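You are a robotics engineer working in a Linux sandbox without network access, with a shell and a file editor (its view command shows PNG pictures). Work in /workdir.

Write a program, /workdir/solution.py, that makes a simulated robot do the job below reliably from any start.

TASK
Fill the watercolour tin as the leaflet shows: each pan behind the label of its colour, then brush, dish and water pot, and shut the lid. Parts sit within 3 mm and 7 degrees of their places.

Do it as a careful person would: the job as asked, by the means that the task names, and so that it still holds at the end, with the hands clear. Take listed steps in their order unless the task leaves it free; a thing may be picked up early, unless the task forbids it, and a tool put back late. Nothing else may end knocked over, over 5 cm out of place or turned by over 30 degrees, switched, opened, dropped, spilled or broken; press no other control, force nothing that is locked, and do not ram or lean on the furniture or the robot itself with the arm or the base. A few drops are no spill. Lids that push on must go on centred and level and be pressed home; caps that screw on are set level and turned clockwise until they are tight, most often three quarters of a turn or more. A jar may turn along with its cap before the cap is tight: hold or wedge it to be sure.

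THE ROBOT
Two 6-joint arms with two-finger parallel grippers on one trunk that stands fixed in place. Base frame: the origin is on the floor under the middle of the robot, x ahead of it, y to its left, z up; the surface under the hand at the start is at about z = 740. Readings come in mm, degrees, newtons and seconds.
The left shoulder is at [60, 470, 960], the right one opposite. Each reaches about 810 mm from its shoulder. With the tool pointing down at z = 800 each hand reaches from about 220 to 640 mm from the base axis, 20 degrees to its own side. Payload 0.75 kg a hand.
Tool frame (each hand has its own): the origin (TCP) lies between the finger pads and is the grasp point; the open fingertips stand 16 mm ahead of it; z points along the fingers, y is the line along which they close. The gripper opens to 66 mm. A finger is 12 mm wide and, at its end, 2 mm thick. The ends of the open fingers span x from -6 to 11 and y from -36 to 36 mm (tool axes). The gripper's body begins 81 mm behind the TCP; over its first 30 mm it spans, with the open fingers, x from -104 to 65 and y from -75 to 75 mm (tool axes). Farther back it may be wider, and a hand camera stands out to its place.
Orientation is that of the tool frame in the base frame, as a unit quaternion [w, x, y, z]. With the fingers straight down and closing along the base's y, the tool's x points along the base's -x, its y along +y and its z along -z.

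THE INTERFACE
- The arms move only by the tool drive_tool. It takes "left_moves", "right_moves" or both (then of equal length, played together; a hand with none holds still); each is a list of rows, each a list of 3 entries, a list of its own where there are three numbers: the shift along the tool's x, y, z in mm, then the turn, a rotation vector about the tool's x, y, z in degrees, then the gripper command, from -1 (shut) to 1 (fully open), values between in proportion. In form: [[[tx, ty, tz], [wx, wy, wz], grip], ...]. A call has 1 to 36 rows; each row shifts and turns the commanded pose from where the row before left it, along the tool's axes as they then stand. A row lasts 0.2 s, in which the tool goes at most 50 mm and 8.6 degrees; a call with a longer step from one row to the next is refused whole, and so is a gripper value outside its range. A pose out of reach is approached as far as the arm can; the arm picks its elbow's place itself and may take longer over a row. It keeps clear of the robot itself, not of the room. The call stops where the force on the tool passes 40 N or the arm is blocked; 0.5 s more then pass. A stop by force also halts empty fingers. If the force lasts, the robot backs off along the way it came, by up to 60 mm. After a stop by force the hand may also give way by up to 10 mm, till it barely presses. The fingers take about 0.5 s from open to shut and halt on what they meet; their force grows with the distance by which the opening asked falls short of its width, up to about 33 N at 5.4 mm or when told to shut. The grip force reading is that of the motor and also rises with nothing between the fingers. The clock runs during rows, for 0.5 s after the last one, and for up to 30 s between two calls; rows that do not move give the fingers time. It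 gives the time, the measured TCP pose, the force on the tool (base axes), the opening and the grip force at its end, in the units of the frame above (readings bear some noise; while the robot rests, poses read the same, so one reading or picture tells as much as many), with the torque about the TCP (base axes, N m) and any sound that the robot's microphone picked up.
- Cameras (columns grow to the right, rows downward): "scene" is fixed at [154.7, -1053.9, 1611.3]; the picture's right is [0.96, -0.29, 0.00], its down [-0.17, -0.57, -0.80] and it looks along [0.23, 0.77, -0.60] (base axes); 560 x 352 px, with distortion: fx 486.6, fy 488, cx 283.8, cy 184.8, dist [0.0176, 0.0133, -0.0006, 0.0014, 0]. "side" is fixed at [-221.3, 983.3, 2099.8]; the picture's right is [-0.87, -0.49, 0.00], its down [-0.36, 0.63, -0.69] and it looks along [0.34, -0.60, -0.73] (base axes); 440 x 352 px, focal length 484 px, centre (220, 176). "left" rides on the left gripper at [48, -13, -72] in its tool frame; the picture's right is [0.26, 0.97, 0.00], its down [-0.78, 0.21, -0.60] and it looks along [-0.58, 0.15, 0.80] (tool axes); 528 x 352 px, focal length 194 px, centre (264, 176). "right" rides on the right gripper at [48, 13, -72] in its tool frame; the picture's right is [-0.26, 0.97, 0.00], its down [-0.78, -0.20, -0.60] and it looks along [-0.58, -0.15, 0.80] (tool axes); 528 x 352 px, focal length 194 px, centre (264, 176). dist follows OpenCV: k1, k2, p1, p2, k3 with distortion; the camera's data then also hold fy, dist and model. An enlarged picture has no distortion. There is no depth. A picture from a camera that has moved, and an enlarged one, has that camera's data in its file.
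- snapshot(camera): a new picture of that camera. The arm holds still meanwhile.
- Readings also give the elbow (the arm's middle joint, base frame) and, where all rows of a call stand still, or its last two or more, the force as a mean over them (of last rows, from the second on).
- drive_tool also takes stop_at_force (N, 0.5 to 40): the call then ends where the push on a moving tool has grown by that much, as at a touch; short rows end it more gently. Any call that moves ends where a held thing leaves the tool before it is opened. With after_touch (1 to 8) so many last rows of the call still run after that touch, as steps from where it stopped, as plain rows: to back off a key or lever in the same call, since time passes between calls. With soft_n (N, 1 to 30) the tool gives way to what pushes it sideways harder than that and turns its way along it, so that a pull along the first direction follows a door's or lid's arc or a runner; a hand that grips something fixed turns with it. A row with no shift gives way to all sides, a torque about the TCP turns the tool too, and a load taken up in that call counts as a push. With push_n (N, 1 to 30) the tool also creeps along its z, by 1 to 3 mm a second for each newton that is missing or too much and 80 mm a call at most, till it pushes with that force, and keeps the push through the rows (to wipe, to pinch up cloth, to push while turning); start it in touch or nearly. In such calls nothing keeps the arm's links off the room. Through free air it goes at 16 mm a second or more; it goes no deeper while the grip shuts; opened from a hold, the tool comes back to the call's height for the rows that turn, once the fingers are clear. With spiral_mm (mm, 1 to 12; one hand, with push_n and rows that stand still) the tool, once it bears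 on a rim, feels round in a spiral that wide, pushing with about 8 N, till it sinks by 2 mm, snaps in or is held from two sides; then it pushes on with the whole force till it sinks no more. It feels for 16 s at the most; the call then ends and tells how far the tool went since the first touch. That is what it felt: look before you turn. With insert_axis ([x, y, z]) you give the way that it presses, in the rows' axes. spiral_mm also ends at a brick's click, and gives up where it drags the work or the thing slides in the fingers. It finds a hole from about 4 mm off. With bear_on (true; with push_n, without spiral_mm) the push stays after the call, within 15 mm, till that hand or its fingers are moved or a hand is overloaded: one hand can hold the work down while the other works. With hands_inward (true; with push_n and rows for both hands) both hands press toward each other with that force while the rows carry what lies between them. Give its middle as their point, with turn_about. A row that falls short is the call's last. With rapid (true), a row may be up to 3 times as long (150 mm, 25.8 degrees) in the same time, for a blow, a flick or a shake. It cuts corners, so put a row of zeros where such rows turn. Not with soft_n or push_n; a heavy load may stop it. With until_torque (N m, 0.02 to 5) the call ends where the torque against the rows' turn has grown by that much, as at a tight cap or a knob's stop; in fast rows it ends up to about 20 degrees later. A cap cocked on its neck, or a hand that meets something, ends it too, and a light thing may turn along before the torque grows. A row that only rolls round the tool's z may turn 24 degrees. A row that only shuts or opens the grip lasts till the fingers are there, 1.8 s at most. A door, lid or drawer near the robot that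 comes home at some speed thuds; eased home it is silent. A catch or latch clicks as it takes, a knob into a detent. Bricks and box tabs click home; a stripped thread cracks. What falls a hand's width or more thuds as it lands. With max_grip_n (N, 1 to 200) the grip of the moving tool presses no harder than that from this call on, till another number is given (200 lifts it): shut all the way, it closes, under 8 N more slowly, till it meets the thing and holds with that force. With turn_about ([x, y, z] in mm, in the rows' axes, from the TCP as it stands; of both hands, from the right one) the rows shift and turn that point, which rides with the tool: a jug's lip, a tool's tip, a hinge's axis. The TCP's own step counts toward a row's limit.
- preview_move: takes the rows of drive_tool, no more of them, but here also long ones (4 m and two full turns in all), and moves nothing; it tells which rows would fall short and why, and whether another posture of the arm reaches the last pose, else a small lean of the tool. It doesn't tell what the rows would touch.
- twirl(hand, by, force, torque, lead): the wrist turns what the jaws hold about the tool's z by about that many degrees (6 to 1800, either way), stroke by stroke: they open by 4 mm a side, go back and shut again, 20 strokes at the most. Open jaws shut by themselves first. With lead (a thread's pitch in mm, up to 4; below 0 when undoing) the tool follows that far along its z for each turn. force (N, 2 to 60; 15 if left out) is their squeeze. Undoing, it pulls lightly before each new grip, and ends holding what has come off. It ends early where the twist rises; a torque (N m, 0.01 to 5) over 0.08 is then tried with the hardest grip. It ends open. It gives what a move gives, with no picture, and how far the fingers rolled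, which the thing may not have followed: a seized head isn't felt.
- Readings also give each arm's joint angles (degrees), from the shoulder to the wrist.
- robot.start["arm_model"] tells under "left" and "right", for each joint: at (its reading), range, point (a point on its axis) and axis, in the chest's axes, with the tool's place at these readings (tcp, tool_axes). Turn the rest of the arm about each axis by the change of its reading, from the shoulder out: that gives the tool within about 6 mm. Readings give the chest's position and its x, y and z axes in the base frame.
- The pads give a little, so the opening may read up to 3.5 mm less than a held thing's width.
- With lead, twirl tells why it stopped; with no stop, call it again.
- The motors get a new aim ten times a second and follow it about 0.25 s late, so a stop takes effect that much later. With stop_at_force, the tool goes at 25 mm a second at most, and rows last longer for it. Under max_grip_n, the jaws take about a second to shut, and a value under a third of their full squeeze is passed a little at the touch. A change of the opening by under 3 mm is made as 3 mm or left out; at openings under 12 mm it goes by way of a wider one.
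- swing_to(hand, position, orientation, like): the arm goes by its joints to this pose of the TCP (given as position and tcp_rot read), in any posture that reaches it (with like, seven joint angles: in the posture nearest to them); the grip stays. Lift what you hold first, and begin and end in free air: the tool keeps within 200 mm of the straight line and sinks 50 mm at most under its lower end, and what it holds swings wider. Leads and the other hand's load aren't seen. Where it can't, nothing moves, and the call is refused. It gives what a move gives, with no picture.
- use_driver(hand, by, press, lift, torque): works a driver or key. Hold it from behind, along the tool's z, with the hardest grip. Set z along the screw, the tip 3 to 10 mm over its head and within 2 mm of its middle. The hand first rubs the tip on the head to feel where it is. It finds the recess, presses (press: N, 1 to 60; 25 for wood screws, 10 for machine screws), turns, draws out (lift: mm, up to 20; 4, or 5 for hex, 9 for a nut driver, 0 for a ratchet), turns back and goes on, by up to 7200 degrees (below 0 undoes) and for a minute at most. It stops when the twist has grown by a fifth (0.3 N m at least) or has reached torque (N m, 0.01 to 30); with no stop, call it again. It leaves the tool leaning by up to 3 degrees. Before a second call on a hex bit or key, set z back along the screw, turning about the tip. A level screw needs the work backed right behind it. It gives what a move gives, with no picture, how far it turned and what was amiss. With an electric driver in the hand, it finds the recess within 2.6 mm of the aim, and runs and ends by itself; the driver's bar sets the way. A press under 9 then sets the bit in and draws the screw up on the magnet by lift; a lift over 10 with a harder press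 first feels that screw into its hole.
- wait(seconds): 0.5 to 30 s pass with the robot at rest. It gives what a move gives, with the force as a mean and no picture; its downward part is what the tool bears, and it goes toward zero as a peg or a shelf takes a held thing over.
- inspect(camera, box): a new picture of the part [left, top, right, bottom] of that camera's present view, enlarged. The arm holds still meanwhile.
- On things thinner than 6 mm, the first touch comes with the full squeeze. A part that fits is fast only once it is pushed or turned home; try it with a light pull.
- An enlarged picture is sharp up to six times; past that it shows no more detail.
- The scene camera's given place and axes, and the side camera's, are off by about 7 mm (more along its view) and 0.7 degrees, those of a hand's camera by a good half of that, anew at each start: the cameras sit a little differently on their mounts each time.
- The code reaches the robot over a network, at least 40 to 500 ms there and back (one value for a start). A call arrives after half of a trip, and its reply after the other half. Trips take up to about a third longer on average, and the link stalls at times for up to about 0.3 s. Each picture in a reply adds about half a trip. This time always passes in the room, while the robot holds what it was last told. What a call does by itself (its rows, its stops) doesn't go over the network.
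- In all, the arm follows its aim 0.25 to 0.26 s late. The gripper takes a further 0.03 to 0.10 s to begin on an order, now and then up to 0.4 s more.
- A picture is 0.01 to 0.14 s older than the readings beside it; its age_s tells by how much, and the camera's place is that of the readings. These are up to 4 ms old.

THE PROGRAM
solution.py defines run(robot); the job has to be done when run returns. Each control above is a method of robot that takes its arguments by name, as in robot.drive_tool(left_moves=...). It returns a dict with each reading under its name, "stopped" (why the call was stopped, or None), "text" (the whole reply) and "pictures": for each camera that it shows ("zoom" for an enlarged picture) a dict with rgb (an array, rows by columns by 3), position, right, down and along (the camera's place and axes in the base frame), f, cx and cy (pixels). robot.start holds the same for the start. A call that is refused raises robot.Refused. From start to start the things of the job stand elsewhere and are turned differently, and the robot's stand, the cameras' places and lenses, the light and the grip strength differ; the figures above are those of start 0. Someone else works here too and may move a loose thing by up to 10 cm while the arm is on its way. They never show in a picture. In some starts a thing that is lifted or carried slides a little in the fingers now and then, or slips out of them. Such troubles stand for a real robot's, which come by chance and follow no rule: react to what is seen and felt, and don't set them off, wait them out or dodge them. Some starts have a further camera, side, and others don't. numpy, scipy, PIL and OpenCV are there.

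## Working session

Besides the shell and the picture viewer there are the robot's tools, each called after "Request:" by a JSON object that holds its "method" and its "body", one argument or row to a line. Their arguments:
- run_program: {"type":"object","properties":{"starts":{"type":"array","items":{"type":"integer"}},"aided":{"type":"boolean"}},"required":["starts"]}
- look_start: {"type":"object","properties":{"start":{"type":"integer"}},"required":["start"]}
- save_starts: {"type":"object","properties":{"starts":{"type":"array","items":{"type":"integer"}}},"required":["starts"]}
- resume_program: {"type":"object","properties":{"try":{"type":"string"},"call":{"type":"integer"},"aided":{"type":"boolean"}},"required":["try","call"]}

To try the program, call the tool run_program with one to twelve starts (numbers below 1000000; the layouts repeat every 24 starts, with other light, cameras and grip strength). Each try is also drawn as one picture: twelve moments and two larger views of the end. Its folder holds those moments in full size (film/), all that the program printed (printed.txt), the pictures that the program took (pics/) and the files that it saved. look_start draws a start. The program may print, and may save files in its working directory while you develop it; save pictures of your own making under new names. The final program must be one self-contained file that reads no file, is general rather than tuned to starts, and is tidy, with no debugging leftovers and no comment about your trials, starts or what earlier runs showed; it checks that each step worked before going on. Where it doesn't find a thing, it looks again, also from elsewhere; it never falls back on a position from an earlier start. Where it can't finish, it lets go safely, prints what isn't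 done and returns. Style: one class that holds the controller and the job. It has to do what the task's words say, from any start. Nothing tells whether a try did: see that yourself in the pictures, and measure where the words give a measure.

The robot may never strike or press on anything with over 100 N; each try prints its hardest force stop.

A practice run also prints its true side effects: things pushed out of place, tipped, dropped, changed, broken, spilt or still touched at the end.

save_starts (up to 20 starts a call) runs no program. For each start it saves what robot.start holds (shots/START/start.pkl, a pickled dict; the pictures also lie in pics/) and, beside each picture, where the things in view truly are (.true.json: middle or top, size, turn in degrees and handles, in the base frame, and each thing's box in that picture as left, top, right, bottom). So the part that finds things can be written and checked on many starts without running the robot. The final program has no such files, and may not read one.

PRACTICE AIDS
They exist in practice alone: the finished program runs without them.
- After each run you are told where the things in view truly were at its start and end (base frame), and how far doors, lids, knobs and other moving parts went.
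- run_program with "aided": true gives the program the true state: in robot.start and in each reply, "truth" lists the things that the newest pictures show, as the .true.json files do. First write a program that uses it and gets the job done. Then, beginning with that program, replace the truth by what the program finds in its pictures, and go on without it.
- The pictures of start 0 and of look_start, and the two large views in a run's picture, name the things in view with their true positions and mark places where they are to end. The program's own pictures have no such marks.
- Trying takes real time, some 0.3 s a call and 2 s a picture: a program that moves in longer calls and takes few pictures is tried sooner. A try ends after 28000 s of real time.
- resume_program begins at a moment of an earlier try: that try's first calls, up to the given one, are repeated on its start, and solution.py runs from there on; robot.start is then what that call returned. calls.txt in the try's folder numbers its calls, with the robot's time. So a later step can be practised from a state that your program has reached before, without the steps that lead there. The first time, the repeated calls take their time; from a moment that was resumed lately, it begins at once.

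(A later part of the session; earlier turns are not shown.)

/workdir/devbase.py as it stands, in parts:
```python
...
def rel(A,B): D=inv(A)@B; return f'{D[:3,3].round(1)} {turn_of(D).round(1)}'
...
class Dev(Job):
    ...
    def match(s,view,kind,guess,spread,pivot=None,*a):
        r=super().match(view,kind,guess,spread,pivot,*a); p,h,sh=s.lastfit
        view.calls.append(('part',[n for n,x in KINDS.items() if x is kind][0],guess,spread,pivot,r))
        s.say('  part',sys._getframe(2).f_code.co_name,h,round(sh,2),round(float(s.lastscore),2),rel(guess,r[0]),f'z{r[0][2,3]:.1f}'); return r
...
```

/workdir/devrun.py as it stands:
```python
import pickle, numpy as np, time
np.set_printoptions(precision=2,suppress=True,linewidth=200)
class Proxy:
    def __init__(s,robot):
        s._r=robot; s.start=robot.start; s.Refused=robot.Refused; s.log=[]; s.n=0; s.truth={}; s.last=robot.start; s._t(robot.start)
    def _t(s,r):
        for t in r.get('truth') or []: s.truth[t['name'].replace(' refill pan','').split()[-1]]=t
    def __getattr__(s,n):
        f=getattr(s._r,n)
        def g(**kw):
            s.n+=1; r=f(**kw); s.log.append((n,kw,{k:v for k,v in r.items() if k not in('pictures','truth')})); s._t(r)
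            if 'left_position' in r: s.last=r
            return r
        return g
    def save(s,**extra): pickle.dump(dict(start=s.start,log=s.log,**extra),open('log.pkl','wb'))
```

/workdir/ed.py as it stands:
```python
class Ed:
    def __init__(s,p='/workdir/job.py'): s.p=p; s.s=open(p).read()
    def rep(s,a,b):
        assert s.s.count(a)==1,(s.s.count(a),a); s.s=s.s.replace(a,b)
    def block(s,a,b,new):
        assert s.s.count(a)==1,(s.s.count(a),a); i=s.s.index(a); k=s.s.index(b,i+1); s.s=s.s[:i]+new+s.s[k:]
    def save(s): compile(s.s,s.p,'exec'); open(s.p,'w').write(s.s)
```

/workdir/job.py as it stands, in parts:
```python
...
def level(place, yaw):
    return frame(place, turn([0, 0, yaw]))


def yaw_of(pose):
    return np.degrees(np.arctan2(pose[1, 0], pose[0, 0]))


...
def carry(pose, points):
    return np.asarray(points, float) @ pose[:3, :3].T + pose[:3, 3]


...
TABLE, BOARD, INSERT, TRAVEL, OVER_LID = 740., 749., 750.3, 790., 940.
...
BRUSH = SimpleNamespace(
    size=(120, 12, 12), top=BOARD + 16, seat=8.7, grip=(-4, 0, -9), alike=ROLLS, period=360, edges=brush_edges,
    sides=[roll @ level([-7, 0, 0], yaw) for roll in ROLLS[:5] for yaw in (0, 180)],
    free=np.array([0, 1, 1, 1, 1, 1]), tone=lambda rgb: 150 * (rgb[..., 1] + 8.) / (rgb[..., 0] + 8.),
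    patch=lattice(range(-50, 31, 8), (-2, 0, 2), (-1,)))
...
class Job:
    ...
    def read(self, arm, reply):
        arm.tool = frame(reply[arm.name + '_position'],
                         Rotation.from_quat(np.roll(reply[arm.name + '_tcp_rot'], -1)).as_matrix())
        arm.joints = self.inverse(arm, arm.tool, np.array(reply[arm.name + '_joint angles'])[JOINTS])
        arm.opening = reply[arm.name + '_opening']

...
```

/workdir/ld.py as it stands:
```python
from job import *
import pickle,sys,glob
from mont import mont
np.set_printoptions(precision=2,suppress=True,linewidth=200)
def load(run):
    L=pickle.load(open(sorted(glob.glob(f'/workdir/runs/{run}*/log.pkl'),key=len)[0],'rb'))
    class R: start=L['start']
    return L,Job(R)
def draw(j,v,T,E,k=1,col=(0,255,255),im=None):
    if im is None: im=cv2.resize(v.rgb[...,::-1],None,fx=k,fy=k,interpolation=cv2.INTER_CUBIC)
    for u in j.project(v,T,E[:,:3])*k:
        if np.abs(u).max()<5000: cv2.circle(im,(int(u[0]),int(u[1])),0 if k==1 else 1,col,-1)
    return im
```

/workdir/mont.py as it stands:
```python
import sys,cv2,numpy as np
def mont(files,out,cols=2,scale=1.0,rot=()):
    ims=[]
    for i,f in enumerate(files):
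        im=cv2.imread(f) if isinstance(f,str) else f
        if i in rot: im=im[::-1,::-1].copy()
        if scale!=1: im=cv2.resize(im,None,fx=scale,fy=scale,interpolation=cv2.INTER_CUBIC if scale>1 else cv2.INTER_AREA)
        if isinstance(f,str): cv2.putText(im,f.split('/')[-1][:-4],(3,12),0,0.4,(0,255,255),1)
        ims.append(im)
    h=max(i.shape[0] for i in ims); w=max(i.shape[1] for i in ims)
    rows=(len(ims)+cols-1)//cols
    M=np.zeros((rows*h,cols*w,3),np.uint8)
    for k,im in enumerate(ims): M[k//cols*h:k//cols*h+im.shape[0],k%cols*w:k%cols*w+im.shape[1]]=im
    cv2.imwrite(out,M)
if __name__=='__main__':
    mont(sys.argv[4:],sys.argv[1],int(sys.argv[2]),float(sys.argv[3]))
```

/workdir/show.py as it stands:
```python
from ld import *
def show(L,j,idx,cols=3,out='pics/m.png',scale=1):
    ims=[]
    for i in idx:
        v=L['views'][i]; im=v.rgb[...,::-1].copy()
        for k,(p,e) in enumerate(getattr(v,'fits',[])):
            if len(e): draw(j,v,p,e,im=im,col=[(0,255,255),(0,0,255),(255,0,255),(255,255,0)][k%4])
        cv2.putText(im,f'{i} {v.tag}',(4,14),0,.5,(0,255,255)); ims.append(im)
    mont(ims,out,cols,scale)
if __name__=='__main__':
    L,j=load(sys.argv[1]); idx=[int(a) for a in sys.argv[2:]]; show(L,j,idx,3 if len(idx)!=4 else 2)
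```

```bash
cd /workdir && awk '/INSTALL brush/{f=1} f' runs/038_start58/trace.txt | grep -v "  ease" | cut -c1-230 | head -150
```

```text
[443 v133 634s] INSTALL brush
[443 v133 634s]  plan 0 200 None False 0.2s
[443 v133 634s]  plan 18 42.7 ('right', 0, 0) False 0.5s
[445 v134 638s]   part confirm 144 1.0 0.28 [-0.9  0.6 -0.2] [ 0. -0.  0.] z764.8
[447 v135 641s]   part confirm 141 0.98 0.27 [-0.2 -0.1  0. ] [-0.   0.  -0.1] z764.8
[449 v135 644s]   lower 0.6 last 0 
[452 v136 647s]   part see_hold 82 0.79 0.22 [-0.  0.  0.] [-0.  0.  0.] z790.8
[452 v136 647s]   part see_hold 82 0.8 0.22 [-0.  0.  0.] [-0.  0.  0.] z790.8
[452 v136 647s]   part see_hold 94 0.91 0.22 [0.  0.  0.7] [-0.   0.6  0.1] z791.5
[452 v136 647s]   part see_hold 100 0.93 0.22 [0.  0.  0.7] [-0.   0.6  0.1] z791.5
[454 v137 651s]   part see_hold 90 0.87 0.22 [0. 0. 0.] [-0.  0.  0.] z790.4
[455 v138 651s]   tin see_both OK 167 0.9 0.33 [-0.4  1.5 -0.2] [ 0.2 -0.1  0.2] z750.2 tilt0.1
[460 v138 661s]   LETGO calls 3 rose 34.5 at [  59.5 -187.    -5.9] tilt 0
[461 v139 661s]   part confirm 144 1.0 0.34 [-0.7 -0.2  0.9] [-0.   0.  -0.1] z752.9
[461 v139 661s] INSTALL brush
[461 v139 661s]  plan 0 32.2 ('left', 20, 180) True 0.3s
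[464 v140 670s]   part confirm 110 0.91 0.26 [-2.8 -1.1  0.7] [-0.   0.   0.1] z753.6
[464 v140 670s]   part confirm 105 0.88 0.26 [-1.4 -1.   0.3] [-0.   0.   0.1] z752.3
[464 v140 670s]   part confirm 114 0.97 0.26 [-2.8 -1.3  2.4] [-0.   2.1  0.4] z755.3
[466 v141 674s]   part confirm 100 0.69 0.31 [ 2.1 -0.2  0.5] [-0.   0.   0.1] z754.1
[466 v141 674s]   part confirm 119 0.83 0.31 [ 2.8 -0.1 -0.8] [-0.   0.   0.2] z751.2
[466 v141 674s]   part confirm 142 0.99 0.3 [ 1.4 -0.2  0.5] [0.  2.7 0.4] z754.1
[468 v141 678s]   lower 0.2 last 0 
[471 v142 681s]   part see_hold 43 0.51 0.21 [ 0.1 -0.   0. ] [-0.  0.  0.] z783.1
[471 v142 681s]   part see_hold 45 0.54 0.22 [-1.3 -0.  -0.5] [ 0. -0.  0.] z782.6
[471 v142 681s]   part see_hold 72 0.81 0.22 [-1.  -0.  -0.4] [-0.  -1.6  0.2] z782.7
[471 v142 681s]   part see_hold 60 0.57 0.17 [-0.8 -0.1  2.9] [ -0.  -10.5   0.2] z786.0
[473 v143 684s]   part see_hold 56 0.68 0.2 [-0.  0.  0.] [ 0.  0. -0.] z794.3
[473 v143 684s]   part see_hold 54 0.65 0.21 [ 1.6 -0.   0.6] [0. 0. 0.] z794.8
[473 v143 684s]   part see_hold 57 0.67 0.21 [1.6 0.  1.1] [ 0.  -0.2  0.1] z795.3
[473 v143 684s]   part see_hold 44 0.41 0.15 [ 1.6 -0.   6. ] [ -0.  -10.2   0. ] z799.9
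[474 v144 684s]   tin see_both OK 163 0.89 0.3 [ 1.3 -1.6  0.5] [ 0.1  0.1 -0.1] z750.9 tilt0.2
[477 v145 689s]   part see_hold 70 0.85 0.15 [-0. -0. -0.] [-0. -0.  0.] z771.7
[478 v146 689s]   tin see_both OK 76 0.9 0.35 [0.5 0.  0. ] [-0.  -0.1  0. ] z750.8 tilt0.1
[482 v146 693s]   lower 3.3 last 3.1 (-0.3 0.2 -0.3|3) (-1.2 0.8 -2.6|3) (-0.3 -0.9 0.2|2)
[485 v146 698s]   LETGO calls 3 rose 32.4 at [ 1.7 -2.8  3.1] tilt 27
[486 v147 698s]   tin verify OK 224 0.95 0.31 [-0.4 -0.4 -0.1] [-0. -0. -0.] z750.6 tilt0.0
[486 v147 698s]   part verify 119 0.97 0.23 [ 1.  -0.6  1.5] [-0.  -1.4 -0.5] z760.8
[486 v147 698s]  HOME brush [ 1.  -0.6  1.5] [-0.  -1.4 -0.5] TRUE [556.0, 52.0, 753.0] tilt 90 off [4.6 0.2] dyaw 0.0 tin [508.0, -7.0] -86.0
[486 v147 698s] INSTALL dish
[486 v147 698s]  plan 0 80.2 ('right', 35, 90) True 0.1s
[486 v147 698s]  plan 27 35.9 ('right', 0, 180) False 0.1s
[489 v148 707s]   part confirm 96 1.0 0.4 [-1.1 -0.4  0.4] [ 0.  -0.   0.5] z762.4
[491 v149 710s]   part confirm 96 1.0 0.4 [0.1 0.1 0.1] [ 0. -0.  0.] z762.5
[493 v149 713s]   lower -0.5 last 0 
[496 v150 716s]   part see_hold 63 0.66 0.3 [ 0.1 -0.   0.1] [0. 0. 0.] z789.1
[496 v150 716s]   part see_hold 63 0.66 0.3 [ 0.3 -0.   0. ] [ 0. -0.  0.] z789.1
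[496 v150 716s]   part see_hold 77 0.8 0.31 [ 0.2 -0.1  0.3] [ 0.1 -0.3  0.1] z789.4
[496 v150 716s]   part see_hold 70 0.73 0.3 [ 1.3 -0.2 -0. ] [ 0.1  2.1 -0. ] z789.0
[498 v151 720s]   part see_hold 69 0.72 0.27 [ 0.1 -0.   0.1] [0. 0. 0.] z803.5
[498 v151 720s]   part see_hold 70 0.73 0.27 [ 0.2 -0.   0. ] [ 0. -0.  0.] z803.5
[498 v151 720s]   part see_hold 62 0.65 0.28 [-1.7 -0.   0.8] [ 0.  -4.3  0.1] z804.3
[498 v151 720s]   part see_hold 62 0.65 0.28 [-1.7 -0.   0.8] [ 0.  -4.3  0.1] z804.3
[499 v152 720s]   tin see_both OK 256 0.95 0.34 [-1.1  1.7 -0.5] [-0.1 -0.   0.1] z750.1 tilt0.1
[504 v152 730s]   LETGO calls 3 rose 34.0 at [ -42.6 -170.3   -2.7] tilt 0
[505 v153 730s]   part confirm 96 1.0 0.34 [-0.1 -0.7 -0.5] [ 0.  -0.   0.1] z754.5
[505 v153 730s] INSTALL dish
[505 v153 730s]  plan 0 79.2 ('right', 35, 90) True 0.4s
[505 v153 730s]  plan 27 76.2 ('right', 0, 180) False 0.2s
[507 v154 732s]   part confirm 96 1.0 0.36 [-0.1  0.2  0. ] [ 0.  -0.   0.1] z754.5
[509 v155 735s]   part confirm 96 1.0 0.33 [ 0.2 -0.  -0.1] [ 0.  -0.1 -0.1] z754.4
[512 v155 741s]   lower -2.4 last 0 (0.2 1.3 -0.1|-1)
[515 v156 744s]   part see_hold 62 0.65 0.25 [-0. -0.  0.] [ 0. -0.  0.] z780.4
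[515 v156 744s]   part see_hold 62 0.65 0.25 [-0.1 -0.   0. ] [ 0. -0.  0.] z780.4
[515 v156 744s]   part see_hold 71 0.74 0.25 [-0.3 -0.1  0.7] [0.  0.1 0.1] z781.1
[515 v156 744s]   part see_hold 71 0.74 0.22 [-0.3 -0.1  0.7] [0.  0.1 0.1] z781.1
[517 v157 747s]   part see_hold 71 0.74 0.26 [ 0. -0.  0.] [ 0. -0.  0.] z805.8
[517 v157 747s]   part see_hold 72 0.75 0.26 [ 0. -0.  0.] [ 0. -0.  0.] z805.8
[517 v157 747s]   part see_hold 78 0.81 0.28 [ 0.1 -0.1  0. ] [ 0.  -0.6  0. ] z805.8
[517 v157 747s]   part see_hold 71 0.74 0.28 [-1.7 -0.   0.6] [ 0.  -4.8  0.1] z806.4
[518 v158 747s]   tin see_both OK 255 0.95 0.33 [-0.5 -0.2  0. ] [0. 0. 0.] z750.2 tilt0.1
[523 v158 756s]   LETGO calls 3 rose 33.9 at [ -42.2 -169.8   -3. ] tilt 0
[524 v159 756s]   part confirm 96 1.0 0.36 [-0.2 -0.5 -0.5] [ 0. -0.  0.] z754.5
[524 v159 756s] INSTALL dish
[524 v159 756s]  plan 0 99.0 ('right', 40, 90) True 0.1s
[524 v159 756s]  plan 27 99.0 ('right', 40, 90) True 0.2s
[526 v160 761s]   part confirm 96 1.0 0.37 [-0.8  0.6 -0.1] [-0.  -0.  -0.2] z754.4
[528 v161 764s]   part confirm 78 0.81 0.32 [ 0.2 -0.3  0.2] [-0.1 -0.   0. ] z754.6
[530 v161 767s]   lower -1.0 last 0 
[533 v162 770s]   part see_hold 10 0.1 0.22 [-0.  -0.   0.1] [0. 0. 0.] z780.4
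[533 v162 770s]   part see_hold 77 0.8 0.22 [-0.  -0.6  0.6] [-0.1  0.   0. ] z780.9
[533 v162 770s]   part see_hold 80 0.83 0.22 [-0.  -0.2  0.7] [-0.6  0.1  0.1] z781.0
[533 v162 770s]   part see_hold 70 0.73 0.26 [ 0.  -1.6  0.9] [-3.5  0.1  0.1] z781.2
[535 v163 773s]   part see_hold 46 0.48 0.15 [-0.   0.  -0.1] [-0.1  0.   0. ] z796.7
[535 v163 773s]   part see_hold 48 0.5 0.15 [-0.   0.2 -0.1] [-0.  0.  0.] z796.6
[535 v163 773s]   part see_hold 50 0.52 0.15 [0.  0.2 0.2] [-1.   0.1  0. ] z796.9
[535 v163 773s]   part see_hold 32 0.33 0.22 [-0.   5.3 -6.6] [-9.  0.  0.] z790.1
[536 v164 773s]   tin see_both OK 223 0.74 0.22 [ 1.  -1.8 -0.2] [-0.1  0.1 -0. ] z749.9 tilt0.2
[539 v165 778s]   part see_hold 50 0.52 0.16 [-0.  0. -0.] [-0.1  0.   0. ] z775.7
[539 v165 778s]   part see_hold 48 0.5 0.16 [-0.   0.2 -0.1] [-0.  0.  0.] z775.5
[539 v165 778s]   part see_hold 63 0.66 0.16 [0.  0.3 0.2] [-1.   0.1  0. ] z775.8
[539 v165 778s]   part see_hold 63 0.66 0.23 [0.  0.3 0.2] [-1.   0.1  0. ] z775.8
[540 v166 778s]   tin see_both OK 92 0.81 0.25 [0.5 0.  0.2] [-0.   0.2  0. ] z749.9 tilt0.3
[549 v166 786s]   lower 2.9 last -3.5 (0.0 0.2 0.3|2) (-0.8 -1.0 -1.9|3) (1.1 1.3 1.9|1) (0.0 0.4 0.2|3) (-0.0 0.6 0.3|2) (0.3 0.3 1.0|5) (1.1 0.5 3.6|5) (1.3 0.8 5.9|8)
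[552 v166 791s]   LETGO calls 3 rose 36.3 at [-0.8  1.3  3.3] tilt 40
[553 v167 791s]   tin verify OK 59 0.89 0.29 [-0.9  0.5 -0.1] [ 0.  -0.  -0.4] z749.9 tilt0.3
[553 v167 791s]   part verify 96 1.0 0.29 [-0.4  0.9  0.9] [0.7 0.1 0.1] z757.5
[553 v167 791s]  HOME dish [-0.4  0.9  0.9] [0.7 0.1 0.1] TRUE [563.0, -45.0, 751.0] tilt 0 off [-0.4  0.4] dyaw 0.0 tin [508.0, -7.0] -86.0
[553 v167 791s] INSTALL pot
[553 v167 791s]  plan 0 23.3 ('right', 15, -150) True 0.6s
[555 v168 795s]   part confirm 96 1.0 0.4 [-1.1  0.  -0.5] [ 0. -0.  0.] z765.5
[557 v169 798s]   part confirm 93 0.97 0.4 [0.2 0.  0.5] [ 0. -0. -0.] z766.0
[559 v169 801s]   lower 0.6 last 0 
[562 v170 804s]   part see_hold 74 0.77 0.3 [ 0. -0.  0.] [ 0. -0.  0.] z794.6
[562 v170 804s]   part see_hold 68 0.71 0.3 [0.1 0.  0.1] [ 0. -0.  0.] z794.6
[562 v170 804s]   part see_hold 83 0.86 0.32 [-0.4 -0.4  0.8] [-0.   0.1  0. ] z795.3
[562 v170 804s]   part see_hold 83 0.86 0.29 [-0.4 -0.4  0.8] [-0.   0.1  0. ] z795.3
[564 v171 807s]   part see_hold 74 0.77 0.31 [ 0. -0.  0.] [ 0. -0.  0.] z807.4
[564 v171 807s]   part see_hold 73 0.76 0.31 [ 0. -0.  0.] [ 0. -0.  0.] z807.4
[564 v171 807s]   part see_hold 83 0.86 0.32 [-0.4 -0.4  0.7] [-0.   0.1  0. ] z808.0
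[564 v171 807s]   part see_hold 83 0.86 0.29 [-0.4 -0.4  0.7] [-0.   0.1  0. ] z808.0
[565 v172 807s]   tin see_both OK 354 0.96 0.32 [ 0.6 -0.4  0. ] [ 0.1 -0.3  0.1] z750.1 tilt0.1
[568 v173 812s]   part see_hold 79 0.82 0.31 [ 0. -0.  0.] [ 0. -0.  0.] z778.0
[569 v174 812s]   tin see_both OK 107 0.84 0.32 [-0.5 -0.1 -0. ] [0.1 0.  0.2] z750.1 tilt0.0
[578 v174 821s]   lower -0.9 last -3.5 (-0.7 -0.3 -1.7|1) (0.5 1.2 1.6|2) (0.0 0.7 0.4|2) (1.2 -0.3 0.0|2) (0.4 -0.0 0.1|1) (0.2 -0.3 0.7|2) (1.3 0.6 2.4|3) (1.4 1.2 5.0|8)
[581 v174 826s]   LETGO calls 3 rose 34.1 at [-1.   1.5 -0.7] tilt 15
[582 v175 826s]   tin verify OK 73 0.92 0.33 [-0.1  0.3 -0. ] [-0.1  0.  -0.1] z750.0 tilt0.2
[582 v175 826s]   part verify 78 0.81 0.34 [-0.6  1.2 -0.6] [-0.4  0.1 -0. ] z761.5
[582 v175 826s]  HOME pot [-0.6  1.2 -0.6] [-0.4  0.1 -0. ] TRUE [567.0, -102.0, 753.0] tilt 0 off [-0.3  0.4] dyaw -4.0 tin [508.0, -7.0] -86.0
[582 v175 826s] REVIEW
[583 v176 826s]   tin verify OK 64 0.89 0.28 [ 0.2 -0.1 -0. ] [ 0.  -0.   0.2] z750.1 tilt0.1
[583 v176 826s]   part verify 62 0.97 0.17 [-0.4  0.3  0.1] [-0.1  0.1  0.1] z757.8
[583 v176 826s]  HOME white [-0.4  0.3  0.1] [-0.1  0.1  0.1] TRUE [514.0, -108.0, 751.0] tilt 0 off [-0.6  0.7] dyaw 0.0 tin [508.0, -7.0] -86.0
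[584 v177 826s]   tin verify OK 112 0.81 0.33 [ 0.   0.1 -0.2] [-0.   0.1 -0.2] z749.8 tilt0.2
[584 v177 826s]   part verify 0 0.0 0.0 [0. 0. 0.] [-0.  0.  0.] z757.6
[586 v178 830s]   tin verify OK 302 0.95 0.33 [-0.5  0.3  0.6] [ 0.1 -0.1  0.1] z750.5 tilt0.1
[586 v178 830s]   part verify 128 1.0 0.37 [-0.2  0.4  0. ] [-0.1  0.2 -0.2] z758.3
[586 v178 830s]  HOME purple [-0.2  0.4  0. ] [-0.1  0.2 -0.2] TRUE [469.0, -111.0, 751.0] tilt 0 off [-0.8  0.6] dyaw 0.0 tin [508.0, -7.0] -86.0
[587 v179 830s]   tin verify OK 334 0.95 0.32 [ 0.1 -0.1 -0.1] [0. 0. 0.] z750.4 tilt0.1
[587 v179 830s]   part verify 62 1.0 0.25 [-0.3  0.7  0.2] [-0.2 -0.5  0. ] z762.6
[587 v179 830s]  HOME pot [-0.3  0.7  0.2] [-0.2 -0.5  0. ] TRUE [567.0, -102.0, 753.0] tilt 0 off [-0.3  0.4] dyaw -4.0 tin [508.0, -7.0] -86.0
[588 v180 830s]   tin verify OK 314 0.98 0.35 [ 0.1 -0.1 -0.2] [ 0. -0.  0.] z750.2 tilt0.1
[588 v180 830s]   part verify 121 0.95 0.33 [-0.2  0.3  0.5] [-0.   0.4  0. ] z758.3
[588 v180 830s]  HOME brown [-0.2  0.3  0.5] [-0.   0.4  0. ] TRUE [511.0, -57.0, 751.0] tilt 0 off [-0.8  1.3] dyaw 0.0 tin [508.0, -7.0] -86.0
[589 v181 830s]   tin verify OK 316 0.97 0.36 [ 0.1 -0.1 -0.2] [-0. -0. -0.] z750.1 tilt0.1
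[589 v181 830s]   part verify 105 0.92 0.32 [-0.3  0.6  0.2] [-0.1  0.1 -0. ] z758.0
[589 v181 830s]  HOME pink [-0.3  0.6  0.2] [-0.1  0.1 -0. ] TRUE [466.0, -60.0, 751.0] tilt 0 off [-1.   1.2] dyaw 0.0 tin [508.0, -7.0] -86.0
[590 v182 830s]   tin verify OK 299 0.95 0.36 [ 0.1 -0.1 -0.1] [-0. -0.  0.] z750.1 tilt0.1
[590 v182 830s]   part verify 96 1.0 0.22 [-0.1  0.6  1. ] [0.5 0.2 0. ] z757.8
[590 v182 830s]  HOME dish [-0.1  0.6  1. ] [0.5 0.2 0. ] TRUE [563.0, -45.0, 751.0] tilt 0 off [-0.4  0.4] dyaw 0.0 tin [508.0, -7.0] -86.0
[591 v183 830s]   tin verify OK 274 0.97 0.32 [ 0.1 -0.1 -0.1] [ 0.1 -0.   0. ] z749.9 tilt0.2
[591 v183 830s]   part verify 100 0.78 0.29 [-0.7  0.3  1.6] [ 0.2  2.9 -0.1] z758.9
[591 v183 830s]  HOME green [-0.7  0.3  1.6] [ 0.2  2.9 -0.1] TRUE [507.0, -7.0, 751.0] tilt 0 off [-0.1  0.8] dyaw 0.0 tin [508.0, -7.0] -86.0
[592 v184 830s]   tin verify OK 336 0.96 0.35 [ 0.  -0.  -0.2] [-0. -0. -0.] z749.8 tilt0.2
[592 v184 830s]   part verify 22 0.56 0.11 [ 0.2  0.4 -0. ] [0.1 0.2 0. ] z757.2
[594 v185 835s]   tin verify OK 315 0.94 0.36 [-0.1  0.9  1. ] [-0.   0.2 -0.1] z750.5 tilt0.1
[594 v185 835s]   part verify 127 0.99 0.4 [0.6 0.6 0.3] [0.  0.2 0.1] z758.5
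[594 v185 835s]  HOME red [0.6 0.6 0.3] [0.  0.2 0.1] TRUE [463.0, -11.0, 751.0] tilt 0 off [0.9 1.6] dyaw 0.0 tin [508.0, -7.0] -86.0
[595 v186 835s]   tin verify OK 277 0.92 0.37 [-0.1  0.1 -0.1] [ 0. -0.  0.] z750.4 tilt0.1
[595 v186 835s]   part verify 83 0.65 0.28 [-0.1  0.2  0.3] [-0.2 -0.1  0.1] z758.4
```

```bash
cd /workdir && awk '/\[595 v186/{f=1} f' runs/038_start58/trace.txt | grep -v "  ease" | cut -c1-230 | head -50; python3 show.py 038_start58 140 141 143 145 147 188
```

```text
[595 v186 835s]   tin verify OK 277 0.92 0.37 [-0.1  0.1 -0.1] [ 0. -0.  0.] z750.4 tilt0.1
[595 v186 835s]   part verify 83 0.65 0.28 [-0.1  0.2  0.3] [-0.2 -0.1  0.1] z758.4
[595 v186 835s]  HOME teal [-0.1  0.2  0.3] [-0.2 -0.1  0.1] TRUE [504.0, 43.0, 751.0] tilt 0 off [0.7 1.3] dyaw 0.0 tin [508.0, -7.0] -86.0
[596 v187 835s]   tin verify OK 289 0.88 0.36 [-0.   0.1  0. ] [ 0.  0. -0.] z750.4 tilt0.1
[596 v187 835s]   part verify 116 0.95 0.36 [ 0.1 -0.1  0.1] [ 0.3  0.4 -0.1] z758.3
[596 v187 835s]  HOME orange [ 0.1 -0.1  0.1] [ 0.3  0.4 -0.1] TRUE [458.0, 40.0, 751.0] tilt 0 off [0.5 0.2] dyaw 0.0 tin [508.0, -7.0] -86.0
[597 v188 835s]   tin verify OK 288 0.88 0.34 [-0.1  0.1 -0.1] [ 0. -0.  0.] z750.3 tilt0.1
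[597 v188 835s]   part verify 129 0.9 0.17 [ 3.1  1.1 -1.1] [ 0.  -0.3  0. ] z757.8
[597 v188 835s]  NOT HOME brush [ 3.1  1.1 -1.1] [ 0.  -0.3  0. ] TRUE [556.0, 52.0, 753.0] tilt 90 off [4.6 0.2] dyaw 0.0 tin [508.0, -7.0] -86.0
[600 v189 846s]   tin verify OK 180 0.96 0.34 [ 1.4 -0.8 -0.1] [-0.1 -0.  -0.1] z750.2 tilt0.2
[600 v189 846s]   part verify 116 0.97 0.23 [ 1.9 -0.6  1.5] [-0.  -2.1 -0.7] z760.2
[600 v189 846s]  HOME brush [ 1.9 -0.6  1.5] [-0.  -2.1 -0.7] TRUE [556.0, 52.0, 753.0] tilt 90 off [4.6 0.2] dyaw 0.0 tin [508.0, -7.0] -86.0
[601 v190 846s]   tin verify OK 211 0.95 0.35 [-0.4 -0.1  0.1] [-0.1 -0.   0. ] z750.3 tilt0.3
[601 v190 846s]   part verify 0 0.0 0.01 [4.7 2.5 5.6] [-0.8 -4.1  5.7] z763.5
[603 v191 849s]   tin verify OK 304 0.96 0.31 [ 0.3  0.9 -0.2] [0.2 0.2 0.2] z750.4 tilt0.2
[603 v191 849s]   part verify 128 1.0 0.4 [0.5 0.5 0.1] [0.1 0.2 0.1] z758.2
[603 v191 849s]  HOME blue [0.5 0.5 0.1] [0.1 0.2 0.1] TRUE [501.0, 94.0, 751.0] tilt 0 off [0.6 1.9] dyaw 0.0 tin [508.0, -7.0] -86.0
[604 v192 849s]   tin verify OK 322 0.96 0.3 [0.1 0.1 0. ] [-0. -0. -0.] z750.4 tilt0.2
[604 v192 849s]   part verify 85 0.98 0.26 [0.5 0.4 0.1] [ 0.3 -0.2  0. ] z758.2
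[604 v192 849s]  HOME yellow [0.5 0.4 0.1] [ 0.3 -0.2  0. ] TRUE [456.0, 91.0, 751.0] tilt 0 off [0.4 1.8] dyaw 0.0 tin [508.0, -7.0] -86.0
[604 v192 849s] CLOSE
[606 v193 853s]   face False (95, 0.6737588652482269) 0.6s
[606 v193 853s]   tin survey_tin OK 415 0.86 0.26 [ 1.1 -0.6 -1.1] [-0.2  0.1  0. ] z749.4 tilt0.4
[606 v193 853s] SURVEY left [512.2 -11.2 749. ] -85.7 lid 135 TRUE [508.0, -7.0, 747.0] -86.0 135.0
[606 v193 853s] RAISE
[611 v193 871s] CLOSE
[613 v194 875s]   face False (46, 0.34328358208955223) 0.7s
[613 v194 875s]   tin survey_tin OK 420 0.85 0.27 [-0.5  0.   0.2] [-0.1 -0.   0.2] z749.6 tilt0.5
[613 v194 875s] SURVEY left [512.2 -10.7 749.3] -85.5 lid 66 TRUE [508.0, -7.0, 747.0] -86.0 68.2
[613 v194 875s] PRESS
[624 v194 899s] PRESSED False
[624 v194 899s] CLOSE
[626 v195 902s]   face True (153, 0.9935064935064936) 0.6s
[626 v195 902s] SURVEY right [511.2  -9.4 750.3] -85.8 lid 0.7 TRUE [508.0, -7.0, 747.0] -86.0 -0.0
[626 v195 902s] PRESS
[637 v195 917s] PRESSED True
[637 v195 917s] CLOSE
[639 v196 920s]   face True (145, 0.9863945578231292) 0.5s
[639 v196 920s] SURVEY right [511.8  -9.8 750.3] -85.1 lid 0.4 TRUE [508.0, -7.0, 747.0] -86.0 -0.0
```

View /workdir/pics/m.png

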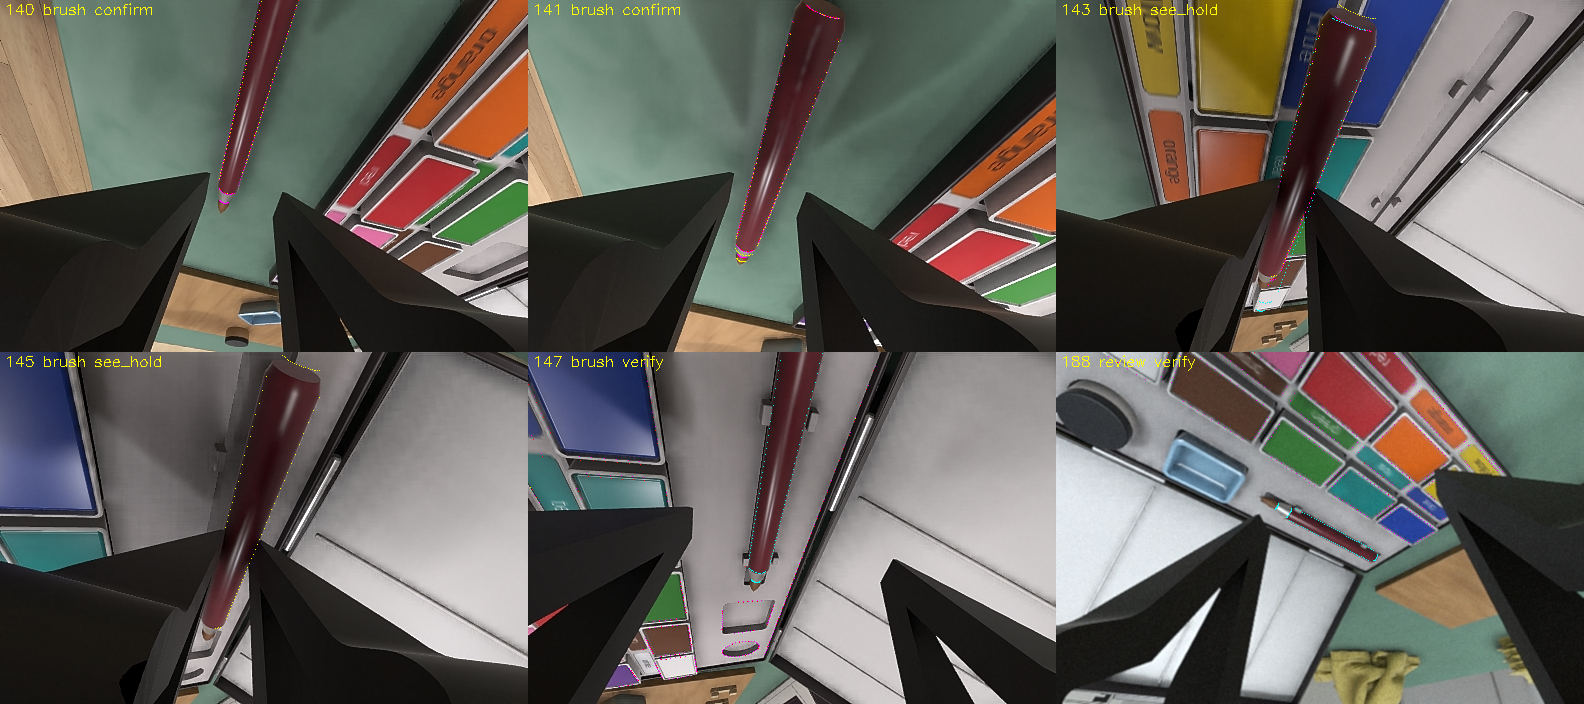

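```bash
cd /workdir && python3 - <<'E'
from ed import Ed
e=Ed()
e.rep("""        a = around + np.linspace(-.9, .9, count)
""","""        a = around + np.linspace(-.9, .9, count) + np.pi * (eye[0] < x < 0)
""")
e.save()
E
cat > bx.py <<'E'
from ld import *
import re
from devbase import rel
for d in sorted(glob.glob('runs/03[78]_start*')):
    L,j=load(d.split('/')[1]+'/..'[:0]) if 0 else (pickle.load(open(d+'/log.pkl','rb')),None)
    class R: start=L['start']
    j=Job(R); T=open(d+'/trace.txt').read()
    V=L['views']
    for m in re.finditer(r'v(\d+) \d+s\]  (?:NOT )?HOME brush (\[.*?\]) .*off (\[.*?\])',T):
        i=int(m[1])
        if 'review' in V[i].tag or 'see_hold' not in V[i-2].tag: continue
        out=[]
        for k in range(i-8,i):
            v=V[k]; cs=[c for c in v.calls if c[0]=='part' and c[1]=='BRUSH']
            if not cs: continue
            c=cs[0]
            if 'see_hold' in v.tag:
                r=[j.match(v,BRUSH,c[2],s,c[4]) for s in ([.1,.3,.1,.2,.1,.2],[.1,.3,.1,4,.1,.2],[.5,8,.5,4,.3,4])]
                out.append(f'   hold {k} eye {carry(inv(c[2]),v.camera[:3,3]).round()} '+' | '.join(f'{sh:.2f} {rel(c[2],p)}' for p,sh in r))
            else:
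                on=level([*c[2][:2,3],TABLE+12],yaw_of(c[2]))
                r=[j.match(v,BRUSH,c[2],c[3]),j.match(v,BRUSH,on,[.3,.3,8,9,9,2]),j.match(v,BRUSH,c[2],[6,6,8,9,9,5])]
                out.append(f'   conf {k} eye {carry(inv(c[2]),v.camera[:3,3]).round()} old {cs[-1][5][1]:.2f} '+' | '.join(f'{sh:.2f} {rel(cs[-1][5][0],p)}' for p,sh in r))
        print(d,i,'seen',m[2],'true',m[3]); print('\n'.join(out[-4:]))
E
python3 bx.py | sed 's/  */ /g' | cut -c1-200
```

```text
runs/037_start16 31 seen [ 0.3 -0.5 0.7] true [-0. -0.2]
 conf 25 eye [-69. -16. 88.] old 1.00 0.83 [ 1.4 0.8 -3.1] [ 0. -2.8 -0.6] | 0.82 [ 1.5 0.8 -3.2] [ 0. -2.9 -0.7] | 0.99 [ 1.2 0.1 -0.4] [-0. 0.5 0.1]
 hold 26 eye [-69. -16. 74.] 0.00 [0.1 0. 0. ] [-0. 0. -0.] | 0.00 [1.2 0. 0.2] [-0. -0. -0.] | 0.96 [0.9 0. 2.8] [-0. 0.4 0. ]
 hold 27 eye [-70. -15. 71.] 0.97 [-0.1 -0. -0. ] [ 0. -0. 0.] | 0.97 [-0.1 -0. -0. ] [ 0. -0. 0.] | 0.92 [ 1.1 -0.1 -0.5] [0. 0.5 0.1]
 hold 29 eye [-70. -15. 71.] 0.96 [-0. -0. -0.] [ 0. -0. 0.] | 0.94 [ 0.9 -0. 0.1] [ 0. -0. 0.] | 0.94 [ 1.1 -0. -0.7] [0. 0.6 0. ]
runs/037_start16 46 seen [1.6 0.4 0.9] true [1.5 1.4]
 conf 40 eye [-69. -16. 92.] old 1.00 0.84 [ 1.3 0.8 -3.1] [ 0. -2.9 -0.6] | 0.85 [ 1.3 0.3 -3.3] [-0. -3. -0.3] | 1.00 [ 1.1 0. -0.4] [-0. 0.5 0.1]
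 hold 41 eye [-70. -16. 75.] 0.52 [-0. -0. -0.] [ 0. -0. 0.] | 0.70 [ 1.3 -0. 0.2] [ 0. -0. 0.] | 0.96 [ 1.3 -0. -0.1] [ 0. -1.5 0.1]
 hold 42 eye [-69. -15. 77.] 0.74 [ 0. -0. -0.] [ 0. -0. 0.] | 0.78 [ 0.8 -0. 0.1] [ 0. -0. 0.] | 0.90 [ 0.8 -0. -0.5] [0. 0.3 0. ]
 hold 44 eye [-69. -15. 77.] 0.84 [ 0. -0. -0.] [ 0. -0. 0.] | 0.99 [ 0.8 -0. 0.1] [ 0. -0. 0.] | 0.97 [ 0.9 -0. -0.8] [0. 0.5 0. ]
runs/037_start4 25 seen [ 0.3 -0.1 0.1] true [ 0.8 -0.7]
 conf 19 eye [ 42. -14. 95.] old 0.95 0.96 [ 0. 0. -0.3] [-0. 0.2 0.1] | 0.55 [ 0.6 3. -15.3] [0. 0.2 0.7] | 0.86 [-0.1 0.2 -1.3] [ 0. -1.6 -0.1]
 hold 20 eye [ 42. -13. 78.] 0.66 [0. 0. 0.] [-0. -0. 0.] | 0.65 [0. 0. 0.] [-0. -0. 0.] | 0.87 [0. 0.1 1.5] [-0. 0.5 0.1]
 hold 21 eye [ 41. -13. 77.] 0.77 [-0. 0. 0.] [-0. -0. 0.] | 0.77 [-0. 0. 0.] [-0. -0. 0.] | 0.86 [-0. 0.1 -0.2] [-0. -0.9 0. ]
 hold 23 eye [ 41. -13. 77.] 0.85 [-0. 0. 0.] [-0. -0. 0.] | 0.86 [-0. 0. 0.] [-0. -0. 0.] | 0.95 [-0.1 0.1 -0.2] [-0. -1. 0.1]
runs/037_start4 40 seen [-0.9 0.4 -0. ] true [-1.1 0.4]
 conf 34 eye [ 42. -13. 93.] old 1.00 1.00 [-0. -0. -0.] [-0. -0. 0.] | 1.00 [ 0.1 0.1 -0.7] [-0. 1. 0.1] | 1.00 [ 0.1 0. -0.5] [-0. 0.5 0. ]
 hold 35 eye [ 41. -13. 80.] 0.56 [0.1 0. 0. ] [-0. -0. 0.] | 0.70 [0.3 0. 0. ] [-0. 0. 0.] | 0.66 [ 0.3 0.1 -1.4] [-0. -1.5 0.1]
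 hold 36 eye [ 47. -13. 76.] 0.75 [-0. 0. 0.] [-0. 0. 0.] | 0.75 [-0. 0. 0.] [-0. 0. 0.] | 0.79 [0. 0. 0.4] [-0. 0.8 0. ]
 hold 38 eye [ 47. -13. 76.] 0.81 [-0. -0. -0.] [-0. 0. -0.] | 0.82 [-0. -0. -0.] [-0. 0. -0.] | 0.94 [ 0.3 0.1 -1.1] [-0. 4.1 0.2]
runs/037_start5 31 seen [0. 0.2 0.2] true [ 0.4 -0.4]
 conf 25 eye [-83. -18. 87.] old 0.97 0.77 [ 1.3 0.3 -1.9] [-0. -1.2 -0.1] | 0.83 [ 3.1 0.5 -3. ] [-0. -1.2 0.1] | 0.91 [ 2.1 0.1 -0.3] [0. 1.3 0.2]
 hold 26 eye [-83. -19. 70.] 0.86 [-0. 0. 0.] [-0. -0. 0.] | 0.87 [-0. 0. 0.] [-0. 0. 0.] | 0.95 [-0.3 -0. 1.3] [ 0. -0.3 0. ]
 hold 27 eye [-83. -19. 70.] 0.90 [-0. 0. -0.] [-0. -0. 0.] | 0.94 [-0.3 0. -0.1] [-0. 0. 0.] | 0.97 [-0.4 -0. 0.6] [ 0. -0.4 0.1]
 hold 29 eye [-84. -19. 70.] 0.92 [-0.1 0. -0. ] [-0. -0. -0.] | 0.84 [ 2.4 -0. 0.6] [ 0. -0. 0.] | 0.92 [-0.3 -0. 0.5] [ 0. -0.4 0.1]
runs/037_start6 31 seen [0.4 0.2 0.1] true [0.5 0.6]
 conf 25 eye [-68. -13. 92.] old 0.99 0.82 [ 1.2 0.6 -3.3] [-0. -3.2 -0.7] | 0.83 [ 1.3 0.2 -3.4] [-0. -3.2 -0.1] | 0.97 [ 1.1 0. -0.4] [0. 0.5 0.1]
 hold 26 eye [-67. -12. 75.] 0.48 [-0. -0. -0.] [0. 0. 0.] | 0.54 [ 1. -0. 0.1] [0. 0. 0.] | 0.98 [ 1.1 -0. -1.3] [ 0. -0.3 0.1]
 hold 27 eye [-67. -12. 77.] 0.71 [ 0. -0. -0.] [ 0. -0. 0.] | 0.77 [ 0.7 -0. 0. ] [0. 0. 0.] | 0.87 [ 0.7 -0.1 -0.4] [ 0. -0.1 0. ]
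 hold 29 eye [-67. -12. 77.] 0.86 [ 0. -0. -0.] [ 0. -0. 0.] | 0.94 [ 0.7 -0. 0. ] [0. 0. 0.] | 0.99 [ 0.8 -0. -0.6] [ 0. -0.3 0. ]
runs/038_start48 144 seen [-0.8 -0. 0.1] true [-1. 1.]
 conf 138 eye [-57. -14. 89.] old 0.99 0.99 [-0.2 0.3 -1.8] [ 0. -2.3 -0.4] | 0.90 [-0.2 0.4 -1.8] [ 0. -2.4 -0.5] | 0.99 [-0. 0. -0.] [ 0. -0. -0.]
 hold 139 eye [-56. -13. 74.] 0.77 [-0.1 0. 0. ] [-0. -0. -0.] | 0.76 [-0.1 0. 0. ] [-0. -0. -0.] | 0.99 [0.2 0. 1.6] [0. 2. 0.1]
 hold 140 eye [-59. -13. 70.] 0.81 [ 0. -0. -0.] [ 0. -0. 0.] | 0.81 [ 0. -0. -0.] [ 0. -0. 0.] | 0.81 [-0. -0. -0.1] [ 0. -0.1 0. ]
 hold 142 eye [-59. -13. 70.] 0.98 [ 0. -0. -0.] [ 0. -0. 0.] | 0.98 [ 0. -0. -0.] [ 0. -0. 0.] | 0.98 [ 0. -0. -0.4] [ 0. -0.5 -0.1]
runs/038_start49 129 seen [0.7 0.6 1.2] true [2.4 0.4]
 conf 123 eye [-51. -7. 93.] old 1.00 0.92 [-0.3 0. -1.5] [ 0. -2.2 0. ] | 0.91 [-0.3 0. -1.5] [ 0. -2.1 0. ] | 1.00 [ 0. -0. -0.] [ 0. -0. -0.]
 hold 124 eye [-48. -8. 80.] 0.73 [0. 0. 0.1] [ 0. -0.1 0. ] | 0.69 [0.4 0. 0. ] [-0. -0. 0.] | 0.99 [-1.4 0. 2.5] [0. 0.9 0.1]
 hold 125 eye [-48. -8. 77.] 0.97 [ 0. -0. -0.] [ 0. -0. 0.] | 0.97 [ 0. -0. -0.] [ 0. -0. 0.] | 0.97 [-0.2 -0.1 -0.1] [ 0. -0.3 -0. ]
 hold 127 eye [-48. -8. 77.] 0.98 [ 0. -0. 0.] [ 0. -0. 0.] | 0.98 [ 0.1 -0. -0. ] [ 0. -0. 0.] | 0.99 [-0.3 -0. -0.1] [ 0. -0.6 -0.1]
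runs/038_start50 123 seen [-0.3 0.2 0.3] true [-0.5 -0.5]
 conf 117 eye [-55. -17. 93.] old 0.98 0.89 [-0.2 0.2 -2. ] [ 0. -2.6 -0.3] | 0.91 [-0.3 0.5 -2. ] [ 0. -2.7 -0.6] | 0.98 [-0. 0. -0.] [ 0. -0. -0.]
 hold 118 eye [-54. -17. 78.] 0.68 [-0.1 -0. 0. ] [ 0. -0. 0.] | 0.67 [-0.2 -0. 0. ] [ 0. -0. 0.] | 0.88 [0. 0. 1.9] [-0. 0.6 0. ]
 hold 119 eye [-55. -17. 75.] 0.99 [-0. -0. -0.] [ 0. -0. 0.] | 0.99 [-0.1 -0. -0. ] [ 0. -0. 0.] | 1.00 [-0.1 -0. -0.3] [ 0. -0. 0.1]
 hold 121 eye [-55. -17. 76.] 0.97 [ 0.1 -0. -0. ] [ 0. -0. 0.] | 0.95 [ 0.1 -0. -0. ] [ 0. -0. 0.] | 0.98 [-0. -0.1 -0.5] [ 0. -0.4 0.1]
runs/038_start51 125 seen [-0.4 0.3 0. ] true [0.1 0.6]
 conf 119 eye [-55. -15. 90.] old 0.93 0.94 [-0. 0. -0.2] [-0. -0.3 -0.1] | 0.89 [-0.5 0.3 -2.2] [-0. -3.2 -0.3] | 0.93 [-0. 0. 0.] [0. 0. 0.]
 hold 120 eye [-53. -15. 74.] 1.00 [ 0.1 -0. -0. ] [ 0. -0. 0.] | 1.00 [ 0.2 -0. 0. ] [ 0. -0. 0.] | 0.97 [ 0.1 -0. 0.6] [ 0. -1. 0.1]
 hold 121 eye [-54. -15. 74.] 0.97 [-0.1 -0. -0. ] [ 0. -0. 0.] | 0.96 [-0.1 -0. -0. ] [ 0. -0. 0.] | 0.97 [-0.2 -0. -0.5] [ 0. -0.8 -0. ]
 hold 123 eye [-53. -15. 74.] 0.97 [ 0.1 -0. -0. ] [ 0. -0. 0.] | 0.96 [ 0.1 -0. -0. ] [ 0. -0. 0.] | 1.00 [-0. -0. -0.5] [-0. -0.9 -0. ]
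runs/038_start55 135 seen [ 0.9 -0.1 0.2] true [0.3 1.2]
 conf 129 eye [-79. -13. 80.] old 0.92 0.97 [ 2.1 0.2 -1.4] [-0. -0.5 0. ] | 0.97 [ 2.3 0.3 -1.9] [-0. -0.5 -0. ] | 0.97 [ 1.9 0.1 -0.5] [-0. 0.9 0.1]
 hold 130 eye [-77. -13. 67.] 0.69 [0. 0. 0.] [-0. 0. 0.] | 0.96 [2.4 0. 0.7] [-0. 0. 0.] | 0.97 [ 2.3 -0. 1.1] [0. 0.1 0.1]
 hold 131 eye [-78. -13. 67.] 0.58 [-0. -0. -0.] [ 0. -0. 0.] | 0.72 [ 1.8 -0. 0.5] [ 0. -0. 0.] | 0.80 [ 2. -0. -0.4] [0. 0.4 0.1]
 hold 133 eye [-78. -13. 67.] 0.74 [-0. -0. -0.] [ 0. -0. 0.] | 0.97 [ 2. -0. 0.5] [ 0. -0. 0.] | 0.99 [ 2.2 -0. -0.4] [0. 0.3 0.1]
runs/038_start58 147 seen [ 1. -0.6 1.5] true [4.6 0.2]
 conf 141 eye [-76. -10. 70.] old 0.99 0.86 [-2. 0.1 -0.8] [-0. -2.6 -0.2] | 0.73 [ 3.8 0.9 -4. ] [ 0. -2.6 -0.5] | 0.94 [ 2.5 0.1 -0.6] [0. 0.9 0.1]
 hold 142 eye [-76. -10. 56.] 0.00 [ 0. -0. 0.] [ 0. -0. 0.] | 0.65 [ 0.6 -0. 0.2] [0. 0. 0.] | 0.92 [ 0.8 0. -0.7] [-0. -0.8 0.3]
 hold 143 eye [-73. -10. 59.] 0.59 [-0. 0. 0.] [ 0. 0. -0.] | 0.57 [ 3.5 -0. 1.2] [-0. -0. 0.] | 0.65 [ 3.7 -0. -0.2] [0. 1.7 0.1]
 hold 145 eye [-73. -10. 59.] 0.80 [-0. -0. -0.] [-0. -0. 0.] | 0.60 [ 3.5 -0. 1.1] [-0. -0. 0.] | 0.85 [ 3.9 -0. -0.3] [-0. -0. 0.1]
runs/038_start59 123 seen [ 0. -0.1 -0.4] true [0.9 1. ]
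 conf 117 eye [ 64. -14. 85.] old 0.97 0.97 [-0. -0. 0.] [-0. 0. 0.] | 0.51 [ -3.1 3.2 -15. ] [-0. -0.1 0.1] | 0.98 [-0.3 0.1 -0.8] [0. 1. 0.1]
 hold 118 eye [ 65. -14. 72.] 0.85 [ 0.1 -0. -0. ] [ 0. 0.1 -0. ] | 0.85 [ 0.1 -0. -0. ] [ 0. 0. -0.] | 0.87 [-0. 0. 0.7] [-0. 2.3 -0. ]
 hold 119 eye [ 65. -14. 72.] 0.63 [ 0. 0. -0.] [-0. 0. -0.] | 0.63 [ 0.1 0. -0. ] [ 0. 0. -0.] | 0.79 [-0.1 0. 1. ] [-0. 3.1 -0. ]
 hold 121 eye [ 61. -14. 74.] 0.94 [-0. 0. 0.] [-0. -0. 0.] | 0.94 [-0. 0. 0.] [-0. -0. 0.] | 0.97 [-0. 0. -0.7] [-0. -1.5 0.1]
runs/038_start60 123 seen [ 0.1 0.1 -0. ] true [-0.2 0.1]
 conf 117 eye [-60. -12. 97.] old 0.97 0.88 [ 0.1 0.2 -2.1] [ 0. -2.5 -0.1] | 0.88 [ 0. 0.1 -2. ] [ 0. -2.5 -0.1] | 0.97 [-0. -0. 0.] [-0. 0. 0.]
 hold 118 eye [-61. -13. 81.] 0.71 [-0.1 0. 0. ] [-0. -0. -0.] | 0.75 [-0.2 0. 0.1] [-0. -0.1 -0. ] | 0.98 [0.1 0.1 2.1] [-0. 2.5 0.1]
 hold 119 eye [-64. -13. 76.] 0.88 [ 0.1 -0. -0. ] [0. 0. 0.] | 0.84 [ 0.2 -0. -0. ] [0. 0. 0.] | 0.98 [ 0.1 -0.1 -1.2] [ 0. -0.4 -0.1]
 hold 121 eye [-64. -13. 77.] 0.73 [ 0. -0. -0.] [0. 0. 0.] | 0.79 [ 0.4 -0. -0. ] [0. 0. 0.] | 1.00 [ 0.4 -0. -1.1] [ 0. -0.2 -0.1]
```

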